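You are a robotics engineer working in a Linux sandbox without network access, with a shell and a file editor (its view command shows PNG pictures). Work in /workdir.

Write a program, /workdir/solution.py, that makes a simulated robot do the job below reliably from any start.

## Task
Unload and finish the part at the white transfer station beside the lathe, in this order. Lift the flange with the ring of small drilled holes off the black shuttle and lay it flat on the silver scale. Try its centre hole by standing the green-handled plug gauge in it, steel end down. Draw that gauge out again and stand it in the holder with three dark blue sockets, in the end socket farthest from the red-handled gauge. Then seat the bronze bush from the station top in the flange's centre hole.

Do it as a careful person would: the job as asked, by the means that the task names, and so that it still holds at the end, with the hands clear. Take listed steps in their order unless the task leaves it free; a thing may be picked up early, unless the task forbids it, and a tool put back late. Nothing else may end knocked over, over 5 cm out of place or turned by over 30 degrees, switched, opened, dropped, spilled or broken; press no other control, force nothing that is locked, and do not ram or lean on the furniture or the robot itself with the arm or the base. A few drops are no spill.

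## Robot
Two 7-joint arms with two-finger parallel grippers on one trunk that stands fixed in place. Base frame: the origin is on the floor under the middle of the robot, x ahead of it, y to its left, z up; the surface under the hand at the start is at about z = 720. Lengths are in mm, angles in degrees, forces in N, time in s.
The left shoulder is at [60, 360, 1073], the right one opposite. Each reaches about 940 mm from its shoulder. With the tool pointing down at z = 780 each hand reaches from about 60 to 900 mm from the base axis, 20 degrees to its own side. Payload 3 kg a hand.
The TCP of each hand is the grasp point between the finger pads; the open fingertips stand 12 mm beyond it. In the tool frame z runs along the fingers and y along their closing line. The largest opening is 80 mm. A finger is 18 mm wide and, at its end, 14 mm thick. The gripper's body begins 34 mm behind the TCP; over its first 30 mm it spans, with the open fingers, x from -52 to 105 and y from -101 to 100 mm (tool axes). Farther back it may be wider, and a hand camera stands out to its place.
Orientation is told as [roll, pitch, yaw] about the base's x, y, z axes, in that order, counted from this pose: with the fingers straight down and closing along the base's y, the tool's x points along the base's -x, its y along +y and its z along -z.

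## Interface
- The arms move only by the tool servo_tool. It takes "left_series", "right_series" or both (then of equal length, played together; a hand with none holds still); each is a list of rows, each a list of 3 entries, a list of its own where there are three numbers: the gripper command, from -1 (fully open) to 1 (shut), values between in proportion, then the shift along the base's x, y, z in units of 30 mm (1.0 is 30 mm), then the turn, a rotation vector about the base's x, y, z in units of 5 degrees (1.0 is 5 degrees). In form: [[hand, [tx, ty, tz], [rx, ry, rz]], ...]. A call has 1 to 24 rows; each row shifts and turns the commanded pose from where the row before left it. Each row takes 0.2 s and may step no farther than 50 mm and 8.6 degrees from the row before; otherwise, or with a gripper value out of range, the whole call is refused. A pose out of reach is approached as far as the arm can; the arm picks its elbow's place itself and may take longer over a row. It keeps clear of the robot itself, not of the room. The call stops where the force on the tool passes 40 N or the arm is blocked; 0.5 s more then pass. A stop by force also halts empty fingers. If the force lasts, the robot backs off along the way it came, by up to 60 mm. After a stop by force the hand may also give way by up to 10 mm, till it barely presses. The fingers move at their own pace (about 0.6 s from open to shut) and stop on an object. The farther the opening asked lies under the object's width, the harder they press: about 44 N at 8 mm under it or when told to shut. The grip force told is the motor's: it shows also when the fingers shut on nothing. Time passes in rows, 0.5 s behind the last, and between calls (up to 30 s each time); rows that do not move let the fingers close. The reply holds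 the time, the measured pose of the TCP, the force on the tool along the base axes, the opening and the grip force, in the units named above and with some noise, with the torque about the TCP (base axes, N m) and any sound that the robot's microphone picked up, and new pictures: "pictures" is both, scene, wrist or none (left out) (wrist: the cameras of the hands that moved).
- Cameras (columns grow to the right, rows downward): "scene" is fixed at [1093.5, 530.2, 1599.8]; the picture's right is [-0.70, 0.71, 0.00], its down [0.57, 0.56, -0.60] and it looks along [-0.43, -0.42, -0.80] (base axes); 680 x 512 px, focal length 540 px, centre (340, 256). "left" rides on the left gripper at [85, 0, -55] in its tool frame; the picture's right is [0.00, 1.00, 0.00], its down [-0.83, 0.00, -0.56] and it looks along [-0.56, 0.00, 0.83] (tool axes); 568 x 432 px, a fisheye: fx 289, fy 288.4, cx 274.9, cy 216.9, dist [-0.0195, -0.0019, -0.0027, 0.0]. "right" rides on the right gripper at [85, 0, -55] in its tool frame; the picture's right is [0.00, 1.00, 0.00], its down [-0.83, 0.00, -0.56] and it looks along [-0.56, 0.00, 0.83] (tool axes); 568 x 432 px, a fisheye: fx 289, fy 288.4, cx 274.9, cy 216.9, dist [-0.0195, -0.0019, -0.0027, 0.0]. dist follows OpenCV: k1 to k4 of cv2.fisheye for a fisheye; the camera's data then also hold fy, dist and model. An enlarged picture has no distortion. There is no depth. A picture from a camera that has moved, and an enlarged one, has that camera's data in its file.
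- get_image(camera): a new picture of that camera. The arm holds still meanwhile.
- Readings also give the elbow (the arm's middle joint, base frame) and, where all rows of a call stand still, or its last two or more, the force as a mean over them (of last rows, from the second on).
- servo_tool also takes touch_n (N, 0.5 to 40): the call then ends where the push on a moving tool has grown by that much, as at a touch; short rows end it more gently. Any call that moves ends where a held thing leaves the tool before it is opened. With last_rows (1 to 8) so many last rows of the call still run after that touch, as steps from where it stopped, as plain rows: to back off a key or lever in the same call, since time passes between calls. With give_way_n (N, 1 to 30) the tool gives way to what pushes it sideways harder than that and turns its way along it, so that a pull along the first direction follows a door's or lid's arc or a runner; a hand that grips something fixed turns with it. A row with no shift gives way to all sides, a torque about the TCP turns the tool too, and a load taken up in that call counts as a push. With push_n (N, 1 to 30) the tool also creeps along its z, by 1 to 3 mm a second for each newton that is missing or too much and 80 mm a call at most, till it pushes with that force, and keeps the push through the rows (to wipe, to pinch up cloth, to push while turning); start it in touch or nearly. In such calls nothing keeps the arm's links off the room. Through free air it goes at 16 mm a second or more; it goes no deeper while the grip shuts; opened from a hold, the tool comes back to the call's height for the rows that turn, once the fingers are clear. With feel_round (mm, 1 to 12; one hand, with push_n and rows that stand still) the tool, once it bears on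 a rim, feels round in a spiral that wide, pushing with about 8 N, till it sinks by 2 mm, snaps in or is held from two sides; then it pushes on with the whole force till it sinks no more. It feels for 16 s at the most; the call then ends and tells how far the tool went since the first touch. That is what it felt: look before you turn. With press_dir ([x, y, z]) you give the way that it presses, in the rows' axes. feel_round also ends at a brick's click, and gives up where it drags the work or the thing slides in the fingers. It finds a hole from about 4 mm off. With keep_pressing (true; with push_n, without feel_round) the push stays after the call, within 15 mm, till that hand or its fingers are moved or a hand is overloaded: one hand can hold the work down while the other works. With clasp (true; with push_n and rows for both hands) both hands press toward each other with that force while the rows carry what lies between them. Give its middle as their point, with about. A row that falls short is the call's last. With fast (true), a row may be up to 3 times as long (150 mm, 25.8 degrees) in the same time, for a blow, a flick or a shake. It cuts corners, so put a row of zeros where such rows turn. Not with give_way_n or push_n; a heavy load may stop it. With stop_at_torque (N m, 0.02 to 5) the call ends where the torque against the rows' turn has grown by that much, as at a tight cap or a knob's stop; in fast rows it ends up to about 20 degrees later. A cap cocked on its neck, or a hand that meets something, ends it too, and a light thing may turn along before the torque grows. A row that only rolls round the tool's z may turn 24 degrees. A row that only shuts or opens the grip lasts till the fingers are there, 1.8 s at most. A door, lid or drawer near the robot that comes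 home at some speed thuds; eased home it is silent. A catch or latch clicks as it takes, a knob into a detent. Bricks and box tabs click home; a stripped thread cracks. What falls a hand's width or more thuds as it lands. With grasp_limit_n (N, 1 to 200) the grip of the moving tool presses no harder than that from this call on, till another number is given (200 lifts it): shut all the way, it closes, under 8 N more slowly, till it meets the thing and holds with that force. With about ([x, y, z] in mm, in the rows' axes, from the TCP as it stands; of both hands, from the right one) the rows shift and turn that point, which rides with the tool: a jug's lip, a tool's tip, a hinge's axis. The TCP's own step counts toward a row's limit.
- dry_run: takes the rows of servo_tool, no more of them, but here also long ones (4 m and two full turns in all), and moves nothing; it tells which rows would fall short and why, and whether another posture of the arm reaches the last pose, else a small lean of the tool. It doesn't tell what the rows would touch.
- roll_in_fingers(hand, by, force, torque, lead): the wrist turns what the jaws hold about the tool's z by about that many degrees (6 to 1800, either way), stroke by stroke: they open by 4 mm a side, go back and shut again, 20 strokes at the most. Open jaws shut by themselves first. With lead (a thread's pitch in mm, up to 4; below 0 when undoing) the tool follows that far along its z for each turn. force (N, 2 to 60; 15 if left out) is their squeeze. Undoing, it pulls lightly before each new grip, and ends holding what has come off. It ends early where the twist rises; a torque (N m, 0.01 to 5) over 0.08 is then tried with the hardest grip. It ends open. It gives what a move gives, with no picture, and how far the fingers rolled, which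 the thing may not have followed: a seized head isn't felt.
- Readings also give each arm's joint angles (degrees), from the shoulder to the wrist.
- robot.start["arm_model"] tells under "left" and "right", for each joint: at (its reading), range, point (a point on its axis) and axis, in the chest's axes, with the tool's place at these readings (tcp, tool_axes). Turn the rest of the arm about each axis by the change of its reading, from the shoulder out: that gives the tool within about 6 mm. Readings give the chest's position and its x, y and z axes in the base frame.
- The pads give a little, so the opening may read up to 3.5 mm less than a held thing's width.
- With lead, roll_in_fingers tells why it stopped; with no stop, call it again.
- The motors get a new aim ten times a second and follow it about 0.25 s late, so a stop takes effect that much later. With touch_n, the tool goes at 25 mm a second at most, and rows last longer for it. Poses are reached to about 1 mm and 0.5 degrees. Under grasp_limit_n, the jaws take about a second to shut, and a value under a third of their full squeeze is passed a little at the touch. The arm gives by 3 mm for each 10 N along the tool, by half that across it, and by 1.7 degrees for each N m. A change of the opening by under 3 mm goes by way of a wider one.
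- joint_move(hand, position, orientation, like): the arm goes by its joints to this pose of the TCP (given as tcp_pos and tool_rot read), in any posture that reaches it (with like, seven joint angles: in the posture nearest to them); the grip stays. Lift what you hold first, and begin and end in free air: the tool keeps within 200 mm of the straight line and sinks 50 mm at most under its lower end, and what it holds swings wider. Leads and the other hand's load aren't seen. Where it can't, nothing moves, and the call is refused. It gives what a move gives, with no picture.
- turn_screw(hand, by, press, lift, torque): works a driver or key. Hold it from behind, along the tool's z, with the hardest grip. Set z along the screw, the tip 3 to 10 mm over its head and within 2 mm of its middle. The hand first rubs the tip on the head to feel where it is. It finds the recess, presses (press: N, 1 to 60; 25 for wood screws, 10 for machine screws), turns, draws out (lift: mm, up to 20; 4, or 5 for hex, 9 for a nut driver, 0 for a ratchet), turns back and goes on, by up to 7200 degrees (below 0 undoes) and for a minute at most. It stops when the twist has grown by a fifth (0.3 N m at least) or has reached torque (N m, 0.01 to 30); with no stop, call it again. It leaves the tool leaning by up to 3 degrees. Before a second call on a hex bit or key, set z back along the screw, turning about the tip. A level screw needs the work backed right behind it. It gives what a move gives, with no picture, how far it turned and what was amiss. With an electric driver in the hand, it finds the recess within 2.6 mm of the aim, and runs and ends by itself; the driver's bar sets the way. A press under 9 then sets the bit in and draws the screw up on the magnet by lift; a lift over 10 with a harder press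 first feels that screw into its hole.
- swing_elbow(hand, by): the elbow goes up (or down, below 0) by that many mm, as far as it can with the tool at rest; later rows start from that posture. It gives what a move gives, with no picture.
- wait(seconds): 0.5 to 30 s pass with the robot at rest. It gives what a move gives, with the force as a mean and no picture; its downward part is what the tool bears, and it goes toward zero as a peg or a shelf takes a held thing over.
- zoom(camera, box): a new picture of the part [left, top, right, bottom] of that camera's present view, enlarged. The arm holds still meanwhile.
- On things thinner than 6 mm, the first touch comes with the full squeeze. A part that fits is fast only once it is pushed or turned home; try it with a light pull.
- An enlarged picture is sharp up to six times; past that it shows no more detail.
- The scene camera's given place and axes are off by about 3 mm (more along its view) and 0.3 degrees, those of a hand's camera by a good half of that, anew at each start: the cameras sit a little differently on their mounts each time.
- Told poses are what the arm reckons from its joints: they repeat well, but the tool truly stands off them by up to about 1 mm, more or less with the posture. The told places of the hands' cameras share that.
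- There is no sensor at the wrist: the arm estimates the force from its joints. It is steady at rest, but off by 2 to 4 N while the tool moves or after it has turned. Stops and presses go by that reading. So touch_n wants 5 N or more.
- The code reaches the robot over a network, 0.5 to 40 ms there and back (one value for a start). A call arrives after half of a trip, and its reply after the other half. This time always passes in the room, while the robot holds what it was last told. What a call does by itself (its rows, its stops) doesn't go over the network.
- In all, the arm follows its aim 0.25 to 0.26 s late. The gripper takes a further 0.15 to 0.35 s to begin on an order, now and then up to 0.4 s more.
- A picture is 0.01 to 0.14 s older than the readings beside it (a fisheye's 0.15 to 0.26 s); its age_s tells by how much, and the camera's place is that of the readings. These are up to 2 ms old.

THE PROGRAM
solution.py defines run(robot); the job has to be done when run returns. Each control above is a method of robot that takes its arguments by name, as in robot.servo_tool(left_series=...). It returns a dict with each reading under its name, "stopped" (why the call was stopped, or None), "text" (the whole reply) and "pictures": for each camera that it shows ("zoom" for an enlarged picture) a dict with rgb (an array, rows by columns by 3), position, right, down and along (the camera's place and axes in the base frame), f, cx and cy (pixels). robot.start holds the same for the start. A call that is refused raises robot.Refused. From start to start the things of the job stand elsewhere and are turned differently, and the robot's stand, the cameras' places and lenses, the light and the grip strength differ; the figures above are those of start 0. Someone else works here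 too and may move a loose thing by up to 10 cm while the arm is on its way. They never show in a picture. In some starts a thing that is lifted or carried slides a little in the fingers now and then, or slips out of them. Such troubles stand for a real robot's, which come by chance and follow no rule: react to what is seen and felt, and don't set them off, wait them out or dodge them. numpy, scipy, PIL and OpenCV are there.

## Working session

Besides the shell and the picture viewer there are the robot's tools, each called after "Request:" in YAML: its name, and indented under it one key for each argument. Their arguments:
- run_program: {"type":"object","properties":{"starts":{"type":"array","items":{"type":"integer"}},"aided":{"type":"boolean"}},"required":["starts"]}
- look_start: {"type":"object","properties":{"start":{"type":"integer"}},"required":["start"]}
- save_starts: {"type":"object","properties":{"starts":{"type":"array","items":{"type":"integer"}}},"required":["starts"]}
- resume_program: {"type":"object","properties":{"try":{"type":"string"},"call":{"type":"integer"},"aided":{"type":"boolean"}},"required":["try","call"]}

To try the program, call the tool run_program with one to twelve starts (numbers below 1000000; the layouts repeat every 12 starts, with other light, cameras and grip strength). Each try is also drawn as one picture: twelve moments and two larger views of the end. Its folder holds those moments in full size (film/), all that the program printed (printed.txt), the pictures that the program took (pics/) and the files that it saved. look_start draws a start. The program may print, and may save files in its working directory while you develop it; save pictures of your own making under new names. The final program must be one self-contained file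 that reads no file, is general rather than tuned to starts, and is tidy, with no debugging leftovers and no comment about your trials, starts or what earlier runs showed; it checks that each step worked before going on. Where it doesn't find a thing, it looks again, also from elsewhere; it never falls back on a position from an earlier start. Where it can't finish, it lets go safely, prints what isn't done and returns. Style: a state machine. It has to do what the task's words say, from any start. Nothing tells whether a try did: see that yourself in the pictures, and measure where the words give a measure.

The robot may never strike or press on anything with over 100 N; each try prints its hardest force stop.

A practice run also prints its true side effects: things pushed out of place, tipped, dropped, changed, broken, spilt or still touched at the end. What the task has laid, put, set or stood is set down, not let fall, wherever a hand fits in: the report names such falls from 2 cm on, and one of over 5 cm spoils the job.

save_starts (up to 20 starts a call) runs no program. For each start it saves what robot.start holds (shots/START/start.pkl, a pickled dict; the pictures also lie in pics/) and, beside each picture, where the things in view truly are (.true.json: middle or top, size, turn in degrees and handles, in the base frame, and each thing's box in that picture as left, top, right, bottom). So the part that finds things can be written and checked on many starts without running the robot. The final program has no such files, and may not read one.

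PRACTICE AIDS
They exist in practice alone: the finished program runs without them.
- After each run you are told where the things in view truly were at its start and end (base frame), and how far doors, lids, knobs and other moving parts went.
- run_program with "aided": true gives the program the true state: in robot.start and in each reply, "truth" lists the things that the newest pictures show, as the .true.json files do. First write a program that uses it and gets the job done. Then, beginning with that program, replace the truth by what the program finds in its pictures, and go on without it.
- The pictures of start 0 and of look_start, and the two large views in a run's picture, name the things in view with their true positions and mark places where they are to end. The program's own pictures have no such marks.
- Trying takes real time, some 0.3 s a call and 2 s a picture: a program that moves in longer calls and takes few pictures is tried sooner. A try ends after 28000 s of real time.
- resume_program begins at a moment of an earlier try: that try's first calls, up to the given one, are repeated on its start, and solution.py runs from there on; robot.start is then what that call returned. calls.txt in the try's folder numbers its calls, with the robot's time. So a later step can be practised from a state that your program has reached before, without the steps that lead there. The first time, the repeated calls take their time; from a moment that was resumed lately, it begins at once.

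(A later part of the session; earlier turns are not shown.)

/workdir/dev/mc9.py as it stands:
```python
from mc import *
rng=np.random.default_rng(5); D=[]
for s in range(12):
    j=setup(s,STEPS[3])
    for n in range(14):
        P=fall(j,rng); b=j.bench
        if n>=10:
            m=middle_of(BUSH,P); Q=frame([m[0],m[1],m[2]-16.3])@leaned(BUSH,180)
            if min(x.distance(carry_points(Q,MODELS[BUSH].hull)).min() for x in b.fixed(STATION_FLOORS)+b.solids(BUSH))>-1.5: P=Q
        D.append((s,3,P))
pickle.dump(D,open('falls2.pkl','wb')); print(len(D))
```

View /workdir/runs/065_start183/pics/352_right.png

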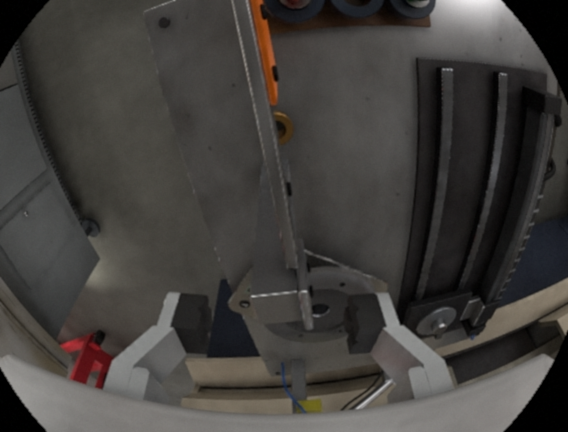

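```bash
cd /workdir/dev; cat src/70_handling.py
```

```text
# ---------------------------------------------------------------- how things are taken and put

# A step takes a thing to a support, where it sinks by that depth.
Step = namedtuple("Step", "thing support depth words")
LAY_FLANGE, TRY_BORE, STOW_GAUGE, SEAT_BUSH = STEPS = (
    Step(FLANGE, SCALE, 0.0, "lay the flange on the scale"),
    Step(GAUGE, FLANGE, BORE_MOUTH, "stand the green gauge in the flange's centre hole"),
    Step(GAUGE, HOLDER, SOCKET_TOP - SOCKET_FLOOR, "stand the green gauge in the holder"),
    Step(BUSH, FLANGE, COLLAR_SEAT, "seat the bush in the flange"),
)

# A hold is the tool's frame in the thing's frame; the fingers close along the thing's y.
Handling = namedtuple("Handling", [
    "opening",      # of the fingers, to take the thing
    "squeeze",      # of the fingers, to carry it
    "widths",       # between which the fingers read when they hold it
    "load",         # the thing as spheres
    "holds",        # the usual holds, with their costs
    "makeshifts",   # holds for where there is no room for those
    "heights",      # between which a hold is still good for the job
    "pitches",      # likewise
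    "leans",        # at which the thing may be let go at a stopover
    "grips",        # for when it has fallen
    "rises",        # of the tool over the gripped point
    "regrips",      # tool poses, of which one must be free where it is laid down along x
])

# A grip is at a height along a fallen thing, with the fingers up to so far askew.
# A makeshift grip only serves to bring the thing into the open.
Grip = namedtuple("Grip", "height skew makeshift")


def pitched_holds(height, costs):
    return [(frame_of([0, 0, height, 0, pitch, 0]), cost) for pitch, cost in costs.items()]


def wreath(radius, z, count, size):
    return np.c_[ring(radius, z, count=count)[:, :3], np.full(count, size)]


HANDLING = {
    # One finger goes into the centre hole and the other over the rim.
    # Where the flange leans out of reach, the hand leans less than it does.
    FLANGE: Handling(
        opening=FULL_OPENING, squeeze=FULL_GRIP, widths=(70.0, 79.0),
        load=np.vstack([wreath(83, 29, 24, 8), wreath(55, 34, 8, 14), wreath(22, 11, 8, 11)]),
        holds=[(frame_of([0, side * 51.7, 21, 0, 0, 0]), 0) for side in (-1, 1)],
        makeshifts=[(frame_of([0, side * 51.3, 24.5, -side * 7, pitch, 0]), abs(pitch))
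                    for side in (-1, 1) for pitch in (0, -10, 10)],
        heights=(0, 50), pitches=(-45, 45), leans=(0,), grips=[], rises=(), regrips=[]),
    GAUGE: Handling(
        opening=44.0, squeeze=FULL_GRIP, widths=(11.0, 33.0),
        load=np.vstack([balls(16, [0], [0], [14, 26]), balls(10, [0], [0], range(46, 107, 15))]),
        holds=pitched_holds(92, {20: 0, 10: 3, 28: 3, 0: 8, 36: 10, 50: 25, -20: 25}),
        makeshifts=pitched_holds(108, {20: 0, 0: 5, 40: 10, -28: 20, 55: 25}),
        heights=(70, 112), pitches=(-30, 58), leans=(0, 94),
        grips=[Grip(101, 30, False), Grip(85, 30, False), Grip(105, 45, True), Grip(78, 45, True),
               Grip(52, 30, True), Grip(17, 15, True)],
        rises=(4.5, 7.5, 12), regrips=[[93, 0, 17, 0, 0, 0], [93, 0, 17, 0, 0, 180]]),
    # The bush is cradled: with the hand upright, its collar rests on the pads even if they lose their grip.
    # A hard squeeze would shoot it out.  If it is upside down, it is first laid on its side.
    BUSH: Handling(
        opening=52.0, squeeze=GENTLE_GRIP, widths=(22.0, 46.0), load=balls(16, [0], [0], [14]),
        holds=pitched_holds(17, {0: 0, 10: 8, 20: 10, -12: 12, -20: 16, 28: 22}),
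        makeshifts=pitched_holds(30, {10: 0, 20: 0, -12: 5, -23: 8, 35: 10, 48: 20, -35: 20}),
        heights=(13, 38), pitches=(-24, 38), leans=(0, 11, 22, 31, 85, 100, 113, 180),
        grips=[Grip(26, 15, False), Grip(14, 90, True)],
        rises=(0, 3.5, 7.5), regrips=[[26, 0, 23, 0, 36, 0], [26, 0, 23, 0, -25, 180]]),
}
HOVER, LIFT, LOW_LIFT = 45.0, 55.0, 16.0
SECOND_STOPOVER, DEAD_END = 60.0, 140.0     # what a stopover costs if it only leads to another, or nowhere
SPINS = spin(np.arange(0.0, 360.0, 10.0))
# The way into the bore: how far a plug's low edge is beyond the wall and under the mouth, and its tilt.
ENTRY_PATH = [(-5, -3, 17), (-5, 3.5, 17), (2.5, 4.5, 17), (4, 6, 11), (5.5, 6, 0), (4.7, 6, 0)]
# Where the bush stands, counted from its seat, while the fingers shift up to this height of it.
LEDGE, COLLAR_HOLD = frame([27, 0, COLLAR_SEAT]), 28.0

# A way tells which arm takes the thing in which pose, how it then holds it, and in which pose it
# puts it on which support (None for a stopover on the station top), tilting it to which side.
Way = namedtuple("Way", "cost arm pick hold put support side", defaults=[np.inf] + [None] * 6)


def cheapest(ways):
    return min(ways, key=lambda way: way.cost, default=Way())


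def alike(tools, pose):
    """Whether the fingers would stand much as they do in a pose."""
    other = frame_of(pose)
    return ((np.linalg.norm(origin_of(tools) - origin_of(other), axis=-1) < 12)
            & (np.abs(tools[:, :3, 1] @ other[:3, 1]) > 0.9))


def tightness(room):
    return np.where(room < LEAST_ROOM, np.inf, (30.0 - room).clip(0) ** 2 / 20)


def has_fallen(name, place):
    return name != FLANGE and slant(axis_of(place)) > 12


def on_end(axis):
    return abs(axis[2]) > 0.94


def suited(grip, axis):
    """A bush that stands on either end is gripped near its top, from any side."""
    return grip._replace(height=BUSH_TOP / 2 + 8 * axis[2], skew=90) if on_end(axis) else grip


def tools_at(point, rises, asides, aheads, rolls, pitches, yaws):
    points = point + np.outer(rises, UP) + asides[:, None] * heading(yaws + 90) + aheads[:, None] * heading(yaws)
    return frame_of(np.c_[points, rolls, pitches, yaws])


def by_sleeve(name, hold):
    return name == BUSH and origin_of(hold)[2] < COLLAR_HOLD - 3


def final_hold(name, hold):
    """The hold with which a thing goes into its support: a bush's sleeve must be free."""
    return frame([0, origin_of(hold)[1], COLLAR_HOLD], hold[:3, :3]) if by_sleeve(name, hold) else hold


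def load_of(name, hold):
    load = HANDLING[name].load
    return np.c_[carry_points(np.linalg.inv(hold), load[:, :3]), load[:, 3]]


def leaned(name, angle):
    """The frame of a thing that touches the ground leaning about its y."""
    place = frame(np.zeros(3), turn([0, angle, 0]))
    return frame(-UP * carry_points(place, MODELS[name].hull)[:, 2].min()) @ place if angle else place


def off_ground(tool):
    """A tool's frame over the ground, raised a little if the fingers would reach into it."""
    fingers = finger_balls(FULL_OPENING / 2)
    lowest = np.min(carry_points(tool, fingers[:, :3])[:, 2] - fingers[:, 3])
    return frame(UP * np.clip(2 - lowest, 0, 12)) @ tool


def lined_up(axis, point, height, tool):
    """The hold on a thing; unless it stands on end, it turns about the gripped point to line up with the fingers."""
    across = tool[:3, 1]
    if on_end(axis):
        across = unit(across - (across @ axis) * axis)
    elif abs(axis @ across) > 0.71:
        axis, across = across * np.sign(axis @ across), unit(np.cross(UP, across))
    else:
        axis = unit(axis - (axis @ across) * across)
    return np.linalg.inv(frame(point - height * axis, np.c_[np.cross(across, axis), across, axis])) @ tool


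def entry(side, ahead, depth, tilt):
    """A plug's frame, counted from the bore's mouth, as it leans over its low edge to one side along y."""
    return (frame([0, side * ahead, -depth])
            @ turned_about([0, side * PLUG_RADIUS, 0], turn([-side * tilt, 0, 0])))


def scale_margin(points):
    """How far a hub at these points of the scale's frame is from the edge, and from a tare key at either end."""
    edge_gap = np.min(SCALE_HALF - np.abs(points[..., :2]), axis=-1)
    key_gap = np.minimum(apart(points, TARE_KEY), apart(-points, TARE_KEY)) - 25
    return np.minimum(edge_gap, key_gap) - HUB_RADIUS


def seat_of(step, places):
    """Where the step's thing belongs."""
    if step.support == SCALE:
        return places[SCALE] @ frame(UP * SCALE_TOP)
    if step.support == FLANGE:
        return places[FLANGE] @ frame(UP * (BORE_MOUTH - step.depth))
    ends = sockets(places[HOLDER])[::2]
    return ends[apart(origin_of(ends), origin_of(places[RED_GAUGE])).argmax()]


class Options:
    """The ways to take a step's thing and to put it down, as things stand.

    The first arm is preferred, and poses near those that have failed are not.
    """

    def __init__(self, bench, step, arms, failed):
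        self.bench, self.step, self.arms, self.failed = bench, step, arms, failed
        self.thing, self.handling = step.thing, HANDLING[step.thing]

    def planner(self, arm, hold=None, support=None):
        beneath = {None: (), HOLDER: (HOLDER,)}.get(support, (FLANGE, SCALE))
        load = NO_LOAD if hold is None else load_of(self.thing, hold)
        return Planner(arm, self.bench.obstacles(self.thing, *beneath), self.handling.opening, load, down=True)

    def best_pose(self, planner, frames, costs, holds, yaw, limit=np.inf):
        """Choose one of a thing's frames, with room for all the holds; give the first hold's pose there."""
        tools = frames @ holds[0]
        poses = planner.build.poses(tools)
        costs = (costs + 0.02 * np.abs(poses[:, 5] - yaw) + 25 * np.abs(tools[:, 2, 1])
                 + sum(30 * alike(tools, pose) for pose in self.failed)
                 + np.where(slant(-axis_of(tools)) > 70, np.inf, 0))
        bound = costs + tightness(planner.build.posture(poses).slack)
        order = np.argsort(bound)[:np.sum(bound < limit)]
        for first in range(0, len(order), 500):
            batch = order[first:first + 500]
            live = batch[planner.room(poses[batch]) >= LEAST_ROOM]
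            if len(live):
                break
        else:
            return None, np.inf
        poses = poses[live]
        passes = [raised(poses, height) for height in (0.0, LIFT / 2, LIFT)]
        passes += [planner.build.poses(frames[live] @ hold) for hold in holds[1:]]
        room = np.min([planner.room(each) for each in passes], axis=0)
        roofed = np.min([planner.room(raised(poses, height)) for height in (90, 130)], axis=0) < 0
        totals = costs[live] + tightness(room) + 6 * roofed
        return poses[totals.argmin()], totals.min()

    def upright_picks(self, arm, place, holds):
        for hold, cost in holds:
            pose, cost = self.best_pose(self.planner(arm), place @ SPINS, cost, [hold], arm.aim[5])
            if cost < np.inf:
                yield Way(cost, arm, pose, hold)

    def free_picks(self, arm, place, grip):
        """Picks from any side, for a thing that has fallen or is hemmed in."""
        axis = axis_of(place)
        grip = suited(grip, axis)
        point = origin_of(place) + grip.height * axis
        swings = self.thing == GAUGE and not grip.makeshift
        loose = [(0, -5, 5), (0, -6, 6), (0, -12, 12, -24, 24)] if grip.makeshift else [[0]] * 3
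        rises, asides, aheads, rolls, skews, flips = combinations(
            self.handling.rises, *loose, range(-grip.skew, grip.skew + 1, 15), (0, 180)).T
        costs = rises ** 2 / 4 + np.abs(asides) + 2 * np.abs(aheads) + (not on_end(axis)) * wrap(skews, 90) ** 2 / 30
        costs[swings & (rises > 10)] = np.inf
        planner = self.planner(arm)
        for pitch in (0, 15, -15, 30, -27, 43, -42):
            tools = tools_at(point, rises, asides, aheads, rolls, pitch + 0 * rolls, bearing(axis) + flips + skews)
            pose, cost = self.best_pose(planner, tools, costs + 0.3 * abs(pitch), [np.eye(4)], arm.aim[5])
            if cost < (np.inf if grip.makeshift else 60):
                yield Way(cost, arm, pose, lined_up(UP if swings else axis, point, grip.height, frame_of(pose)))

    def narrow_picks(self, arm, place, grip):
        """The roomiest pick that a random search finds, for where there is hardly room for any."""
        axis = axis_of(place)
        grip = suited(grip, axis)
        point = origin_of(place) + grip.height * axis
        planner, random = self.planner(arm), np.random.default_rng(0)
        for yaw in bearing(axis), bearing(-axis):
            middle = np.array([np.mean(self.handling.rises), 0, 0, 0, 0, yaw])
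            spread = np.array([4, 6, 6, 26, 46, grip.skew])
            trials = random.uniform(-1, 1, (2000, 6))
            for _ in range(6):
                tools = tools_at(point, *(middle + spread * trials).T)
                poses = arm.poses(tools)
                room = np.min([planner.room(raised(poses, height)) for height in np.linspace(0, LIFT, 4)], axis=0)
                order = np.argsort(sum(2 * alike(tools, pose) for pose in self.failed) - room)
                best = trials[order[:20]]
                trials = np.vstack([best, random.normal(best.repeat(20, axis=0), 3 / spread).clip(-1, 1)])
            if room[order[0]] > NARROW_ROOM:
                yield Way(100 - 10 * room[order[0]], arm, poses[order[0]],
                          lined_up(axis, point, grip.height, tools[order[0]]))

    def picks(self, place, makeshift=False):
        """The ways to take the thing."""
        holds = self.handling.makeshifts if makeshift else self.handling.holds
        picks, fallen = [], has_fallen(self.thing, place)
        for rank, arm in enumerate(self.arms):
            ways = [] if fallen else list(self.upright_picks(arm, place, holds))
            if fallen or (makeshift and self.thing == BUSH and not ways):
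                ways = [way for grip in self.handling.grips if grip.makeshift == makeshift
                        for way in self.free_picks(arm, place, grip)]
            picks += [way._replace(cost=way.cost + 4 * rank) for way in ways]
        return picks

    def to_support(self, way):
        step, hold = self.step, way.hold
        _, _, height, roll, pitch, _ = pose_of(hold)
        if (axis_of(hold)[2] > 0 or abs(roll) > (20 if self.thing == FLANGE else 10)
                or height != np.clip(height, *self.handling.heights)
                or pitch != np.clip(pitch, *self.handling.pitches)):
            return
        points = np.zeros((1, 3))
        if step.support == SCALE:
            points = lattice(range(-60, 61, 6), range(-84, 85, 6))
            points = points[scale_margin(points) > -10]
        frames = (seat_of(step, self.bench.places) @ frame(points)[:, None] @ SPINS).reshape(-1, 4, 4)
        costs = np.repeat(2 * apart(points, (0, 0)) - 3 * scale_margin(points).clip(max=0), len(SPINS))
        planner = self.planner(way.arm, hold, step.support)
        for side in (-1, 1) if step.support == FLANGE else (0,):
            holds = [final_hold(self.thing, hold)]
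            if side:
                holds.append(frame(UP * step.depth) @ entry(side, *ENTRY_PATH[2]) @ holds[0])
            if by_sleeve(self.thing, hold):
                holds.append(LEDGE @ hold)
            pose, cost = self.best_pose(planner, frames, costs, holds, way.pick[5])
            if cost < np.inf:
                put = way.arm.poses(frame_of(pose) @ np.linalg.inv(holds[0]) @ hold)
                yield way._replace(cost=way.cost + cost, put=put, support=step.support, side=side)

    def direct(self, picks):
        return cheapest(way for pick in picks for way in self.to_support(pick))

    def open_spots(self, near):
        """Places on the open part of the station top, each turned every way, and their costs."""
        grid = lattice(range(-440, 101, 30), range(-335, -109, 25))
        points = carry_points(self.bench.station, grid)
        solids = self.bench.solids(self.thing) + self.bench.fixed([BASE_PLATE])
        room = np.min([grid[:, 1] - STATION_Y[0],
                       *(solid.distance(points + UP * height) for solid in solids for height in (5, 45))], axis=0)
        costs = 0.01 * apart(points, near) + 0.5 * (70 - room).clip(0)
        best = [k for k in np.argsort(costs) if room[k] > 28][:60]
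        return frame(points[best])[:, None] @ SPINS, costs[best, None]

    def onward_costs(self, spots, lying):
        """What it would cost to take the thing up again from each spot, and to go on with it."""
        def taking(arm, hold):
            poses = arm.poses(spots @ hold).reshape(-1, 6)
            return tightness(self.planner(arm).room(poses)).reshape(-1, len(SPINS))

        if lying:
            return np.min([taking(arm, frame_of(pose)) for arm in self.arms for pose in self.handling.regrips], axis=0)
        costs = np.full(spots.shape[:2], np.inf)
        for arm in self.arms:
            ways = (self.direct([Way(cost, arm, arm.aim, hold)]) for hold, cost in self.handling.holds)
            for way in itertools.islice((way for way in ways if way.cost < np.inf), 4):
                costs = np.minimum(costs, way.cost + taking(arm, way.hold).min(axis=1, keepdims=True))
        return costs.clip(max=costs.min() + SECOND_STOPOVER)

    def stopover(self, picks, dead_end):
        """The best way to a place on the station top; one from which there is no way on costs that much."""
        spots, spot_costs = self.open_spots(picks[0].pick)
        best, onward = Way(), {}
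        for lean, pick, flip in itertools.product(self.handling.leans, picks, (0, 180)):
            lying, least = 45 < lean < 135, pick.cost + 3 * lean
            if least >= best.cost or not len(spots):
                continue
            if lying not in onward:
                onward[lying] = (spot_costs + self.onward_costs(spots, lying).clip(max=dead_end)).ravel()
            hold = off_ground(leaned(self.thing, lean) @ spin(flip) @ pick.hold)
            pose, cost = self.best_pose(self.planner(pick.arm, pick.hold), spots.reshape(-1, 4, 4),
                                        least + onward[lying], [hold], pick.pick[5], best.cost)
            best = cheapest([best, pick._replace(cost=cost, put=pose, support=None, side=0)])
        return best

    def best_way(self, picks, dead_end=np.inf):
        """Straight to the support if that can be done, else to a place from which it can."""
        way = self.direct(picks)
        if way.cost == np.inf and picks:
            way = self.stopover(sorted(picks, key=lambda pick: pick.cost)[:20], dead_end)
        return way

    def way_from(self, place):
        """The best way with a usual hold, else with a makeshift one, else with the least of room."""
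        upside_down = slant(axis_of(place)) > 135
        way = self.best_way(self.picks(place), DEAD_END if upside_down else np.inf)
        if way.cost == np.inf:
            way = self.best_way(self.picks(place, makeshift=True))
        if way.cost == np.inf and (self.thing == BUSH or has_fallen(self.thing, place)):
            way = self.best_way([pick for arm in self.arms for grip in self.handling.grips if grip.makeshift
                                 for pick in self.narrow_picks(arm, place, grip)])
        return way
```

```bash
cd /workdir/dev; cat src/60_robot.py; sed -n 58,176p src/10_geometry.py; cat snap.py | head -60; ls
```

```text
# ---------------------------------------------------------------- arms and cameras

FULL_GRIP, GENTLE_GRIP, LIGHT_GRIP = 200.0, 8.0, 6.0
MOST_ROWS = 24
EXTRA_BERTH = 10.0      # that the forearm gives to things after each time the arm was blocked


class Setback(Exception):
    """Something did not go as it should; the job may try again."""


class NoWay(Setback):
    """An arm finds no free way to a pose."""


class Arm(Build):
    """Moves one arm and keeps its latest readings."""

    def __init__(self, robot, name):
        start = robot.start
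        shoulder = np.array(start["arm_model"][name]["point"][1]) @ np.array(start["chest axes"])
        super().__init__(start["chest position"] + shoulder, 1 if name == "left" else -1)
        self.robot, self.name = robot, name
        self.opening = FULL_OPENING
        self.trim = 0.0     # how far along the closing line the fingers go beyond what the camera tells
        self.read(start)
        self.aim = self.pose

    def read(self, reply):
        self.tool = frame_of([*reply[f"{self.name}_tcp_pos"], *reply[f"{self.name}_tool_rot"]])
        self.pose = self.poses(self.tool)
        self.width = reply[f"{self.name}_width"]
        self.elbow = np.array(reply[f"{self.name}_elbow"])

    def as_it_stands(self):
        """This arm for the planner, with the elbow as far aside as it is now."""
        arm = copy.copy(self)
        arm.elbow_way = self.elbow - self.shoulder
        return arm

    def play(self, poses, **options):
        """Pass through the poses, one in each row.  Tell why the arm stopped early, if it did."""
        for first in range(0, len(poses), MOST_ROWS):
            part = np.array([self.aim, *poses[first:first + MOST_ROWS]])
            axes = Rotation.from_euler("xyz", part[:, 3:], degrees=True)
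            turns = (axes[1:] * axes[:-1].inv()).as_rotvec(degrees=True)
            rows = [[1 - 2 * self.opening / FULL_OPENING, (step / 30).tolist(), (twist / 5).tolist()]
                    for step, twist in zip(np.diff(part[:, :3], axis=0), turns)]
            reply = self.robot.servo_tool(**{f"{self.name}_series": rows}, **options)
            self.read(reply)
            self.aim = part[-1]
            lag = np.abs(self.pose - self.aim)
            if reply["stopped"] or lag[:3].max() > 15 or lag[3:].max() > 6:
                self.aim = self.pose
                if "blocked" in (reply["stopped"] or ""):
                    self.forearm = self.forearm + [0, 0, EXTRA_BERTH]
                    raise Setback(f"the {self.name} arm is blocked")
                return reply["stopped"] or "it fell short"
        return None

    def raise_elbow(self):
        """Bring the elbow up to where the planner takes it to be."""
        for _ in range(3):
            if np.linalg.norm(self.elbow - self.posture(self.pose).elbow) > 35:
                with contextlib.suppress(self.robot.Refused):
                    self.read(self.robot.swing_elbow(hand=self.name, by=100))

    def slide(self, goal, pace=8.0, **options):
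        """Go straight to a pose, by that many mm in each row, and come to rest."""
        change = np.abs(goal - self.aim)
        rows = int(max(np.linalg.norm(change[:3]) / pace, change[3:].sum() / 3)) + 1
        return self.play([*np.linspace(self.aim, goal, rows + 1)[1:], goal], **options)

    def settle(self, goal):
        """Go to a pose nearby, and take out what error the arm leaves."""
        for _ in range(3):
            stop = self.slide(goal)
            error = np.abs(self.pose - goal)
            if stop or (error[:3].max() < 0.6 and error[3:5].max() < 0.4):
                return stop
            self.aim = goal + 0.8 * (self.pose - goal)
        self.aim = goal
        return None

    def feel(self, goal, within, forces=(10.0, 13.0)):
        """Creep down to a pose until something is touched; tell whether that is near enough to it.

        The force is only an estimate, so a touch that comes too early is tried again.
        """
        for force in forces:
            self.slide(goal, pace=2.5, touch_n=force)
            near = np.linalg.norm(self.pose[:3] - goal[:3]) < within
            if self.pose[2] > self.aim[2] + 1.5:
                self.slide(raised(self.aim, self.pose[2] - self.aim[2]))
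            if near:
                return True
        return False

    def set_fingers(self, opening, force=FULL_GRIP):
        self.opening = opening
        self.play([self.aim] * 4, grasp_limit_n=force)


class Camera:
    """Takes views, corrected for the camera's tint and for how it sits on its mount."""

    def __init__(self, robot, name, arm=None):
        self.robot, self.name, self.arm = robot, name, arm
        self.first = robot.start["pictures"][name]
        self.cast = colour_cast(self.first)
        self.offset = np.zeros(3)
        if arm:
            view = self.view(self.first)
            guesses = [arm.tool @ frame([0.83 * k, y, -0.56 * k]) for k in (-3, 0, 3) for y in (-1.5, 1.5)]
            self.correct(arm.tool, best_fit(fit_shape([view], OPEN_FINGERS, guess, (3, 3, 3, 0, 0, 0), 4)
                                            for guess in guesses))

    def mount_axes(self):
        return self.arm.tool[:3, :3] if self.arm else np.eye(3)

    def correct(self, known, fit):
        """Shift the camera so that a thing of known place is seen there."""
        if fit.score > FIND_SCORE:
            self.offset += (origin_of(known) - origin_of(fit.frame)) @ self.mount_axes()

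    def view(self, picture, blockers=()):
        return View(picture, picture["position"] + self.mount_axes() @ self.offset, self.cast, blockers)

    def take(self, blockers):
        return self.view(self.robot.get_image(camera=self.name)["pictures"][self.name], blockers)

    def enlarge(self, view, points):
        """An enlarged view of those of the points that the view has in its frame."""
        pixels = view.pixels(points[view.frames(points)])
        if not len(pixels):
            return view
        corners = np.clip([pixels.min(axis=0) - 20, pixels.max(axis=0) + 20], 0, view.size)
        reply = self.robot.zoom(camera=self.name, box=[int(k) for k in corners.ravel()])
        return self.view(reply["pictures"]["zoom"], view.blockers)




def frame(origin, axes=np.eye(3)):
    origin = np.asarray(origin, float)
    f = np.zeros(np.broadcast_shapes(origin.shape[:-1], axes.shape[:-2]) + (4, 4))
    f[..., :3, :3], f[..., :3, 3], f[..., 3, 3] = axes, origin, 1
    return f


def spin(angles):
    return frame(np.zeros(3), turn(np.multiply.outer(angles, UP)))


def turned_about(point, axes):
    return frame(point, axes) @ frame(-np.asarray(point, float))


def origin_of(f):
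    return f[..., :3, 3]


def axis_of(f):
    return f[..., :3, 2]


def untwisted(f, like):
    """The frame of a round thing, turned about its z to come nearest to another frame."""
    return frame(origin_of(f), swing(axis_of(like), axis_of(f)) @ like[:3, :3])


def carry_points(f, points):
    """Points given in a frame (or in each of several), in that frame's parent."""
    return points @ np.swapaxes(f[..., :3, :3], -1, -2) + f[..., None, :3, 3]


def frame_of(pose):
    pose = np.asarray(pose, float)
    axes = Rotation.from_euler("xyz", pose[..., 3:].reshape(-1, 3), degrees=True).as_matrix()
    return frame(pose[..., :3], axes.reshape(pose.shape[:-1] + (3, 3)) @ TOOL_DOWN)


def pose_of(f):
    x, y, z = np.moveaxis(f[..., :3, :3] @ TOOL_DOWN, -1, 0)
    angles = [np.degrees(np.arctan2(y[..., 2], z[..., 2])), slant(x) - 90.0, bearing(x)]
    return np.concatenate([origin_of(f), np.stack(angles, axis=-1)], axis=-1)


def shifted(pose, step):
    step = np.asarray(step, float)
    return pose + np.concatenate([step, 0 * step], axis=-1)


def raised(pose, height):
    return shifted(pose, UP * height)


class Solid(namedtuple("Solid", "frame half corner")):
    """A box whose upright edges may be rounded, up to a cylinder."""

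    def within(self, parent):
        return Solid(parent @ self.frame, self.half, self.corner)

    def distance(self, points):
        q = np.abs((points - origin_of(self.frame)) @ self.frame[:3, :3]) - self.half
        x, y, z = q[..., 0] + self.corner, q[..., 1] + self.corner, q[..., 2]
        side = np.hypot(x.clip(0), y.clip(0)) + np.maximum(x, y).clip(max=0) - self.corner
        return np.hypot(side.clip(0), z.clip(0)) + np.maximum(side, z).clip(max=0)

    def hides(self, eye, points):
        """Whether the sight lines from the eye to the points pass through the solid."""
        lines = points - eye
        length = np.linalg.norm(lines, axis=-1)
        rays = lines / length[:, None]
        middle = origin_of(self.frame) - eye
        near = np.flatnonzero(middle @ middle - (rays @ middle) ** 2 < self.half @ self.half)
        gone = np.zeros(len(near))
        hidden = np.zeros(len(points), bool)
        for _ in range(24):
            gap = self.distance(eye + gone[:, None] * rays[near])
            hidden[near[gap < 0]] = True
            gone = gone + gap + 1.0
            going = (gap >= 0) & (gone < length[near])
            near, gone = near[going], gone[going]
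            if not len(near):
                break
        return hidden


def box(xs, ys, zs, corner=0.0):
    spans = np.array([xs, ys, zs], float)
    return Solid(frame(spans.mean(axis=1)), np.ptp(spans, axis=1) / 2, corner)


def drum(radius, zs, x=0.0, y=0.0):
    return box((x - radius, x + radius), (y - radius, y + radius), zs, radius)


def rod(a, b, radius):
    half = np.linalg.norm(b - a) / 2 + radius * 0.8
    return drum(radius, (-half, half)).within(frame((a + b) / 2, swing(UP, b - a)))


def combinations(*choices):
    return np.array(list(itertools.product(*choices)), float)


def lattice(xs, ys):
    return combinations(xs, ys, [0])


def balls(radius, xs, ys, zs):
    """A lattice of spheres, each [x, y, z, radius]."""
    return combinations(xs, ys, zs, [radius])


def placed(solids, parent):
    return [solid.within(parent) for solid in solids]


"""load a Job from a debug log's state snapshot (kinematic only)"""
import glob,sys
exec(''.join(open(p).read() for p in sorted(glob.glob('/workdir/dev/src/*.py'))))
import pickle,time
_d=open('/workdir/dev/debug.py').read()
exec(_d[_d.index('def freeze'):_d.index('def state_hook')])
np.set_printoptions(precision=1,suppress=True,linewidth=200,legacy='1.25')
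I=lambda p:np.rint(p).astype(int).tolist()
class R:
    Refused=KeyError
    def __init__(s,st): s.start=st
def play(self,poses,**k):
    self.aim=self.pose=poses[-1]; self.tool=frame_of(self.pose)
Arm.play=play; Arm.raise_elbow=lambda s:None; Cell.glance=lambda *a:None; Cell.check_grip=lambda s:None
_L={}
def log(run):
    if run not in _L: _L.clear(); _L[run]=pickle.load(open(f'/workdir/runs/{run}/log.pkl','rb'))
    return _L[run]
def load(run,call,name=None):
    st,L=log(run); e=[e for e in L if e[0]=='state' and e[1]==call and name in (None,e[2])][0]
    return restore(R(st),e[3])
a.png
adopt.py
all.py
b.png
b0.txt
b1.txt
base.py
brief.sh
build.sh
bushviews.pkl
callof.py
calls.py
cmds.py
debug.py
drop.py
e1.py
f0.keep
f1.keep
falls.0.txt
falls.1.txt
falls.pkl
falls2.0.txt
falls2.1.txt
falls2.pkl
final_047.py
final_054.py
flviews.pkl
geo.py
heldbush.pkl
heldgauge.pkl
hist
lib.py
m0.png
m1.png
mc.py
mc2.py
mc3.py
mc4.py
mc5.py
mc6.py
mc7.py
mc8.py
mc9.py
mkres.py
mont.py
moves.0.txt
moves.1.txt
moves.pkl
noway
o0.txt
o1.txt
o2.txt
off.py
p1.py
post.pkl
pv.py
relerr.py
rep.py
resume.py
runmc.sh
show.sh
sim.py
sim_a.txt
sim_b.txt
snap.py
src
st.py
t1.py
t10.py
t100.py
t11.py
t12.py
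t13.py
t14.py
t15.py
t16.py
t17.py
t2.py
t20.py
t21.py
t3.py
t30.py
t31.py
t4.py
t40.py
t41.py
t42.py
t43.py
t44.py
t5.py
t50.py
t51.py
t52.py
t53.py
t54.py
t55.py
t56.py
t57.py
t58.py
t6.py
t60.py
t61.py
t62.py
t63.py
t64.py
t65.py
t66.py
t67.py
t68.py
t69.py
t7.py
t70.py
t71.py
t72.py
t73.py
t74.py
t75.py
t76.py
t77.py
t78.py
t79.py
t8.py
t80.py
t81.py
t82.py
t83.py
t84.py
t85.py
t86.py
t87.py
t9.py
t90.py
t91.py
t92.py
t93.py
t94.py
t95.py
t96.py
t97.py
t98.py
t99.py
tab.py
x1.py
x10.py
x11.py
x12.py
x13.py
x2.py
x3.py
x4.py
x5.py
x6.py
x6show.py
x6show.sh
x7.py
x8.py
x9.py
```

```bash
cd /workdir/dev; cp ../solution.py final_065.py; cat mkres.py; cat build.sh; cat runmc.sh; wc -l debug.py sim.py mc9.py; cut -c1-200 resume.py | head -20; cat t100.py | cut -c1-200
```

```text
"""mkres.py run call [state] -> resume.py"""
import pickle,sys,zlib,base64
st,L=pickle.load(open(f'/workdir/runs/{sys.argv[1]}/log.pkl','rb'))
e=[e for e in L if e[0]=='state' and e[1]==int(sys.argv[2])][0]
open('/workdir/dev/resume.py','w').write('RESUME=%r\n'%base64.b64encode(zlib.compress(pickle.dumps((st,e[1],(sys.argv[3:] or [e[2]])[0],e[3],e[4])))))
print(e[1:3])
#!/bin/bash
# build.sh [final]
cd /workdir/dev
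if [ "$1" = final ]; then cat src/*.py > ../solution.py; else cat src/*.py debug.py "$@" > ../solution.py; fi
python3 -m py_compile ../solution.py; d=hist/$(date +%d%H%M%S); mkdir -p $d; cp src/*.py debug.py $d; wc -l ../solution.py
#!/bin/bash
# runmc.sh name [ids]
cd /workdir/dev; export OMP_NUM_THREADS=1 OPENBLAS_NUM_THREADS=1; n=$1; shift
python3 mc8.py 0 $n.pkl "$@" > $n.0.txt 2>&1 & sleep 1; python3 mc8.py 1 $n.pkl "$@" > $n.1.txt 2>&1; wait
echo == $n; cat $n.?.txt | awk '{print substr($(NF-1),1,20)}' | sort | uniq -c | sort -rn | tr '\n' ';' | tr -s ' '; echo; cat $n.?.txt | grep "[A-Z]" | sort -n | tr -d , | cut -c1-110 | head -40
  112 debug.py
   54 sim.py
   11 mc9.py
  177 total
RESUME=b'eJzdWHtYE8cWD/ISBbXIvT6qNlat1GIMEJ5qdy3WVEFQxPpECMnCJoQkJhvxhY1aHuqqWNdH/ax6qe3X1kd9XURru6nYgtZHr9S2ttqLQBWkCmi11Vq5szuzIQ8C3P51vzsfH5k9c+bMOb/5nTOza/HaEiwW8S04jwmmfU2U3mAgVEwi7UURiylm9vZuIpF
from mc8 import *
import snap
def best(j,arm,pmax,mode,opening=52,N=6000):
    o=j.options; place=j.bench.places[BUSH]; axis=axis_of(place); grip=suited(Grip(14,90,True),axis); point=origin_of(place)+grip.height*axis
    planner=Planner(arm,j.bench.obstacles(BUSH),opening,NO_LOAD,True); random=np.random.default_rng(0); out=(-99,None)
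    for yaw in bearing(axis),bearing(-axis):
        middle=np.array([3.7,0,0,0,0,yaw]); spread=np.array([4,6,6,26,pmax,90]); trials=random.uniform(-1,1,(N,6))
        for _ in range(10):
            tools=tools_at(point,*(middle+spread*trials).T); poses=arm.poses(tools)
            ways={'up':[raised(poses,h) for h in (0,18,37,55)],'low':[raised(poses,h) for h in (0,16,32)],'axis':[poses,raised(poses,10)]+[shifted(poses,-h*axis_of(tools)) for h in (20,40)]}[mode]
            room=np.min([planner.room(p) for p in ways],axis=0); order=np.argsort(-room); b=trials[order[:20]]
            trials=np.vstack([b,random.normal(b.repeat(20,axis=0),3/spread).clip(-1,1)])
        if room[order[0]]>out[0]: out=room[order[0]],poses[order[0]]
    return out
C=[('168',None)]+[(f,i) for f,ids in (('falls2',(57,95,9)),('moves',(34,86)),('falls',(157,208))) for i in ids]
for f,i in C:
    if i is None:
        j=setup(0,STEPS[3]); j.bench.note(BUSH,j.bench.station@frame([-463,-227.5,0])@spin(84)@leaned(BUSH,83))
    else: j=case(*pickle.load(open(f+'.pkl','rb'))[i])
    r=[max((best(j,a,*k) for a in j.arms),key=lambda x:x[0]) for k in ((46,'up'),(69,'up'),(69,'low'),(69,'axis'))]
    print(f,i,I(middle_of(BUSH,np.linalg.inv(j.bench.station)@j.bench.places[BUSH])),[(I(x[0]),I(x[1][3:])) for x in r],flush=True)
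```

```bash
cd /workdir/dev; cat debug.py | cut -c1-220; ls -d ../runs/064_*; sed -n 1,75p src/40_bench.py
```

```text
# ================= development wrapper
import pickle, time, functools, traceback, builtins, base64, zlib, re
np.set_printoptions(precision=1,suppress=True,linewidth=200,legacy='1.25')
NAMES={FLANGE:'drilled flange',SCALE:'parts scale',HOLDER:'gauge holder',RED_GAUGE:'red plug gauge',GAUGE:'green plug gauge',BUSH:'bronze bush'}
HALF={FLANGE:16,SCALE:9,HOLDER:16.5,RED_GAUGE:57.5,GAUGE:57.5,BUSH:14}
DBG=[]; RESUME=None; EXPERIMENT=None
def dbg(*a): DBG.append(' '.join(str(x) for x in a))
def print(*a): dbg(*a)
def say(*a): dbg(*a); builtins.print(*a)
class Spy:
    def __init__(s,r,start=None):
        s.r=r; s.start=start or r.start; s.Refused=r.Refused; s.T={}; s.n=0; s.clock=0; s.fresh=set(); s.eat(r.start)
    def eat(s,rep):
        if rep.get('truth'): s.fresh=set()
        for t in rep.get('truth') or []:
            o=s.T.get(t['name']); s.fresh.add(t['name']); t['held']=t['name']==NAMES.get(JOB and JOB.held)
            if o and 'centre' in t and np.abs(np.subtract(t['centre'],o['centre'])).max()>2.5 and not t['held'] and 'tare' not in t['name']:
                dbg('      TRUTH','put' if o.get('held') else 'moved',t['name'],o['centre'],'->',t['centre'],'tilt',t.get('tilt'))
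            s.T[t['name']]=t
    def __getattr__(s,k):
        f=getattr(s.r,k)
        def g(**kw):
            rep=f(**kw); s.n+=1; s.eat(rep); s.clock=rep.get('clock',s.clock); s.last=rep
            LOG.append(('call',s.n,k,kw,{a:b for a,b in rep.items() if a not in('pictures','truth')}))
            for p in (rep.get('pictures') or {}).values(): p['call']=s.n
            if k=='servo_tool':
                h='left' if 'left_series' in kw else 'right'; o=' '.join('%s=%s'%(a,b) for a,b in kw.items() if 'series' not in a and a!='press_dir' and b!=200)
                snd=[l for l in rep['text'].split('\n') if 'sound' in l or 'heard' in l or 'first touch' in l or 'leant' in l]
                if rep['stopped'] or o or snd: dbg('      #%d'%s.n,h,o,np.array(rep[h+'_tcp_pos']+rep[h+'_tool_rot']),'F',np.array(rep[h+'_contact_force']),'w',rep[h+'_width'],(rep['stopped'] or '')[:130],snd or '')
            return rep
        return g
JOB=None; LOG=[]
def versus(name,place):
    t=JOB.robot.T.get(NAMES[name]); c=carry_points(place,UP[None]*HALF[name])[0]
    return '%s %s tilt %.1f'%(name,c,slant(axis_of(place)))+(' err %s true tilt %s%s'%(c-t['centre'],t['tilt'],'' if NAMES[name] in JOB.robot.fresh else ' (old)') if t else '')
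def wrapm(cls,name,after=None,before=None):
    f=getattr(cls,name,None)
    if not f: return
    @functools.wraps(f)
    def g(self,*a,**k):
        b=before(self,*a,**k) if before else None
        t=time.process_time(); r=f(self,*a,**k)
        if after: after(self,r,b,time.process_time()-t,*a,**k)
        return r
    setattr(cls,name,g)
def freeze(x,j):
    if isinstance(x,Arm): return ('@arm',j.arms.index(x))
    if isinstance(x,tuple) and hasattr(x,'_fields'): return ('@nt',type(x).__name__,{k:freeze(v,j) for k,v in x._asdict().items()})
    if isinstance(x,Counter): return ('@counter',[(freeze(k,j),v) for k,v in x.items()])
    if isinstance(x,list): return [freeze(v,j) for v in x]
    if isinstance(x,dict): return {k:freeze(v,j) for k,v in x.items()}
    return None if isinstance(x,View) or callable(x) else copy.deepcopy(x)
def thaw(x,j):
    if isinstance(x,tuple) and x and isinstance(x[0],str):
        if x[0]=='@arm': return j.arms[x[1]]
        if x[0]=='@nt':
            if x[1]=='Step': return next(s for s in STEPS if (s.thing,s.support)==(x[2]['thing'],x[2]['support']))
            c=globals()[x[1]]; return c(*[thaw(x[2].get(k),j) for k in c._fields])
        if x[0]=='@counter': return Counter({thaw(k,j):v for k,v in x[1]})
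    if isinstance(x,list): return [thaw(v,j) for v in x]
    if isinstance(x,dict): return {k:thaw(v,j) for k,v in x.items()}
    return x
def parts(j): return [j,j.bench,*j.arms,j.scene,*j.eyes.values()]
def snapshot(j):
    return [{k:freeze(v,j) for k,v in o.__dict__.items() if k not in('robot','arms','eyes','scene','bench','first','balls','column')} for o in parts(j)]
def restore(robot,snap):
    c=Camera.__init__
    def init(s,robot,name,arm=None): s.robot=robot
    Camera.__init__=init; j=Job(robot); Camera.__init__=c
    for o,d in zip(parts(j),snap): o.__dict__.update({k:thaw(v,j) for k,v in d.items()})
    return j
def state_hook(nm):
    def b(self):
        dbg('== #%d t=%.0f cpu=%.0f %s [%s -> %s] %s at %s'%(self.robot.n,self.robot.clock,time.process_time(),nm,self.step.thing,self.step.support,self.arm.name,self.arm.pose),'w',self.arm.width)
        LOG.append(('state',self.robot.n,nm,snapshot(self),dict(self.robot.T)))
    return b
for nm in 'survey locate approach grip lift carry align lower enter swing_up check_scale release press_home verify recover finish give_up shift_grip'.split(): wrapm(Job,nm,before=state_hook(nm))
def _rev(self,r,b,t,view,names):
    ch=[n for n in self.places if n not in b[0] or self.places[n] is not b[0][n]]
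    for n in ch:
        t_=JOB.robot.T.get(NAMES[n]); e=np.linalg.norm(carry_points(self.places[n],UP[None]*HALF[n])[0]-t_['centre']) if t_ else 0
        if n not in b[0] or n in b[1] or np.linalg.norm(origin_of(self.places[n])-origin_of(b[0][n]))>5 or e>5: dbg('    review #%s: %s g%.1f'%(view.call,versus(n,self.places[n]),self.grains[n]))
    if self.missing-b[1]: dbg('    review #%s: now missing'%view.call,self.missing-b[1])
    if t>6: dbg('    review took %.1f'%t)
wrapm(Bench,'review',_rev,lambda self,*a:(dict(self.places),set(self.missing)))
TR=[]
wrapm(Bench,'track',lambda self,r,b,t,*a,**k:TR.append(round(float(r.score),2)))
wrapm(Job,'check_scale',lambda *a:dbg('    scale ok',TR),lambda *a:TR.clear())
wrapm(Cell,'inspect',lambda self,r,b,t,n,*a:dbg('    inspect #%d'%self.robot.n,versus(n,r),TR[:6]),lambda *a:TR.clear())
wrapm(Cell,'measure_hold',lambda self,r,b,t,*a:dbg('    hold #%d'%self.robot.n,pose_of(self.hold),versus(self.held,self.held_place()),TR[:6]),lambda *a:TR.clear())
wrapm(Options,'best_way',lambda self,r,b,t,p,*a:dbg('    way',*((r.arm.name,'hold',pose_of(r.hold)[[1,2,4]],'pick',np.rint(r.pick).astype(int).tolist(),'put',np.rint(r.put).astype(int).tolist(),r.support,r.side) if r.cos
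wrapm(Planner,'route',lambda self,r,b,t,*a:dbg('    route',self.build.name,r and ' '.join(str(np.rint(c).astype(int).tolist()) for c in r[1:]),'room %.0f'%min(self.room(self.line(a,b)).min() for a,b in zip(r,r[1:])) if r
def _view(self,r,b,t,picture,blockers=()):
    r.call=picture.get('call',0)
    if JOB: LOG.append(('view',r.call,self.name,{**{k:v for k,v in picture.items() if k!='rgb'},'png':cv2.imencode('.png',picture['rgb'])[1]},snapshot(JOB),{k:JOB.robot.T[k] for k in JOB.robot.fresh}))
wrapm(Camera,'view',_view)
def run(robot):
    global JOB
    try:
        if RESUME:
            st,n,nm,snap,T=pickle.loads(zlib.decompress(base64.b64decode(RESUME)))
            spy=Spy(robot,st); spy.n=n; spy.T=T; JOB=restore(spy,snap); JOB.survey=getattr(JOB,nm)
        else: JOB=Job(Spy(robot))
        if EXPERIMENT: EXPERIMENT(JOB)
        else: JOB.run()
    except Exception: say(traceback.format_exc())
    finally:
        open('dbg.txt','w').write('\n'.join(DBG)+'\n')
        pickle.dump(({k:v for k,v in JOB.robot.start.items() if k!='pictures'},LOG),open('log.pkl','wb'))
        builtins.print('cpu %.0f'%time.process_time(),dict(Counter(re.sub('^[^:]*: ','',l)[:60] for l in DBG if l.startswith('Setback'))),[l[:40] for l in DBG if l.startswith(('Not done','The '))],'LEANT'*any('leant' in 
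../runs/064_start168
../runs/064_start169
../runs/064_start170
../runs/064_start171
../runs/064_start172
../runs/064_start173
../runs/064_start174
../runs/064_start175
../runs/064_start176
../runs/064_start177
../runs/064_start178
../runs/064_start179
# ---------------------------------------------------------------- finding things

# Freedoms: how far a thing may be off its place, along and about its own axes.
STANDING, LYING, LOOSE = (8, 8, 0, 0, 0, 8), (0, 8, 8, 20, 0, 0), (8, 8, 8, 8, 8, 8)
SETTLED, PINCHED, SHIFTED = (3, 3, 0, 0, 0, 8), (3, 2, 3, 1, 4, 8), (8, 8, 8, 0, 0, 0)
KEEP_SCORE, FIND_SCORE, SURE_SCORE, CLOSE_SCORE = 0.42, 0.58, 0.72, 0.86
QUARTERS = np.arange(0, 360, 90)


def outline_points(name, place):
    return carry_points(place, MODELS[name].shape.outline(np.array([1e3, 0, 1e3]))[:, :3])


def bounds(name, place):
    """The middle and radius of a sphere round a thing's outline."""
    points = outline_points(name, place)
    middle = (points.min(axis=0) + points.max(axis=0)) / 2
    return middle, np.linalg.norm(points - middle, axis=1).max()


def middle_of(name, place):
    return bounds(name, place)[0]


def tipped(point, height, yaw, tilt):
    """The frame of a tilted thing, given the point of its axis at that height over its foot."""
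    return frame(point) @ spin(yaw) @ frame(np.zeros(3), turn([0, tilt, 0])) @ frame(-UP * height)


def leaning(places):
    """Each level place of the flange, and the same with its rim dipped to four sides."""
    return [place @ turned_about(UP * FLANGE_TOP, turn(lean))
            for place in places for lean in [np.zeros(3), *(13 * heading(QUARTERS))]]


def is_level(place):
    return abs(wrap(slant(axis_of(place)), 180)) < 0.01


def freedom_of(name, place):
    """How a thing at rest may be off its place without leaving the surface under it."""
    if name == BUSH and abs(slant(axis_of(place)) - BUSH_LIE) < 3:
        return LYING
    return STANDING if is_level(place) else LOOSE


def sockets(holder):
    return holder @ frame([[x, 0, SOCKET_FLOOR] for x in SOCKET_PITCH * np.arange(-1, 2)])


class Bench:
    """What is known of the station and of the things on it.

    A missing thing has to be seen again before it is used.  Till then its last place, if it
    has one, is still kept clear of.  The grain tells how finely a place was seen.
    """

    def __init__(self):
        self.station = None
        self.places = {}
        self.grains = {}
        self.last_seen = {}
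        self.missing = set(MODELS)

    def fixed(self, solids):
        return [] if self.station is None else placed(solids, self.station)

    def things(self, *without):
        return [solid for name, place in self.places.items() if name not in without
                for solid in placed(MODELS[name].solids, place)]

    def solids(self, *without):
        return self.fixed(STATION_SOLIDS) + self.things(*without)

    def obstacles(self, *without):
```

```bash
cd /workdir/dev; nproc; cat mc8.py | cut -c1-240; cat mc9.py | cut -c1-240
```

```text
2
"""whole state machine, kinematic, from fallen / moved places: mc8.py part file [ids]"""
from mc import *
import builtins
Cell.inspect=lambda s,n,v:s.bench.places[n]
def search(s,names): s.bench.missing-=set(n for n in names if n!=s.held)
Cell.search=search
def feel(s,goal,within,forces=0): s.play([goal]); return True
Arm.feel=feel
def setf(s,o,force=0): s.opening=o; s.width=o or 30
Arm.set_fingers=setf
R.wait=lambda *a,**k:None
Job.check_scale=lambda s:s.lower
Job.check_straddle=lambda s,g:None
Job.finish=lambda s:CH.append('ok')
Job.give_up=lambda s:CH.append('X')
def lower(s): s.arm.play([s.arm.poses(s.rest@s.hold)]); return s.release
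Job.lower=lower
r0_=Job.release
def release(s):
    th,sup=s.held,s.way.support; n=r0_(s)
    if not sup:
        rest=s.rest; tilt=slant(axis_of(rest)); CH.append('%.0f'%tilt)
        if 40<=tilt<135: s.bench.note(th,frame([*origin_of(rest)[:2],720])@spin(bearing(axis_of(rest)))@leaned(th,94 if th==GAUGE else 83))
        elif tilt<40: s.bench.note(th,frame([*origin_of(rest)[:2],720]))
    return n
Job.release=release
CH=[]
def pr(m):
    if m.startswith('Setback'): CH.append('R' if 'free way' in m else 'N' if 'no hand' in m else 'S' if 'has slid' in m else "W" if "not where" in m else "T" if "little room" in m else m)
lib.print=pr; lib.SETBACKS_ALLOWED=8
t0_=Cell.travel
def travel(s,arm,goal,short=0.0):
    try: t0_(s,arm,goal,short)
    except Setback:
        p=s.planner(arm); import os
        pickle.dump((arm.shoulder,arm.side,[tuple(x) for x in p.solids[:-1]],max(arm.width,arm.opening),p.balls[len(arm.balls)+len(finger_balls(0)):],arm.aim,goal),open('/workdir/dev/noway/%d_%d.pkl'%(os.getpid(),time.time()),'wb')); raise
Cell.travel=travel
def case(s,k,P):
    j=setup(s,STEPS[k]); j.steps=j.steps[:1]; j.surveyed=True; j.bench.note(j.step.thing,P); return j
def go(j,most=8):
    CH.clear(); state=j.locate
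    while state:
        try: state=state()
        except Setback as e:
            pr('Setback %s'%e); state=j.retry(j.recover)
            if CH[-2:]==['N','N'] or sum(c in 'RNSW' for c in CH)>most: CH.append('X'); break
    return '>'.join(CH)
if __name__=='__main__':
    D=pickle.load(open(sys.argv[2],'rb')); part=int(sys.argv[1]); ids=[int(a) for a in sys.argv[3:]] or range(len(D))
    for i in ids[part::2]:
        s,k,P=D[i]; t=time.time(); j=case(s,k,P); th=j.step.thing; c=go(j)
        print(i,s,k,I(middle_of(th,np.linalg.inv(j.bench.station)@P)),I(slant(axis_of(P))),c,'%.0f'%(time.time()-t),flush=True)
from mc import *
rng=np.random.default_rng(5); D=[]
for s in range(12):
    j=setup(s,STEPS[3])
    for n in range(14):
        P=fall(j,rng); b=j.bench
        if n>=10:
            m=middle_of(BUSH,P); Q=frame([m[0],m[1],m[2]-16.3])@leaned(BUSH,180)
            if min(x.distance(carry_points(Q,MODELS[BUSH].hull)).min() for x in b.fixed(STATION_FLOORS)+b.solids(BUSH))>-1.5: P=Q
        D.append((s,3,P))
pickle.dump(D,open('falls2.pkl','wb')); print(len(D))
```

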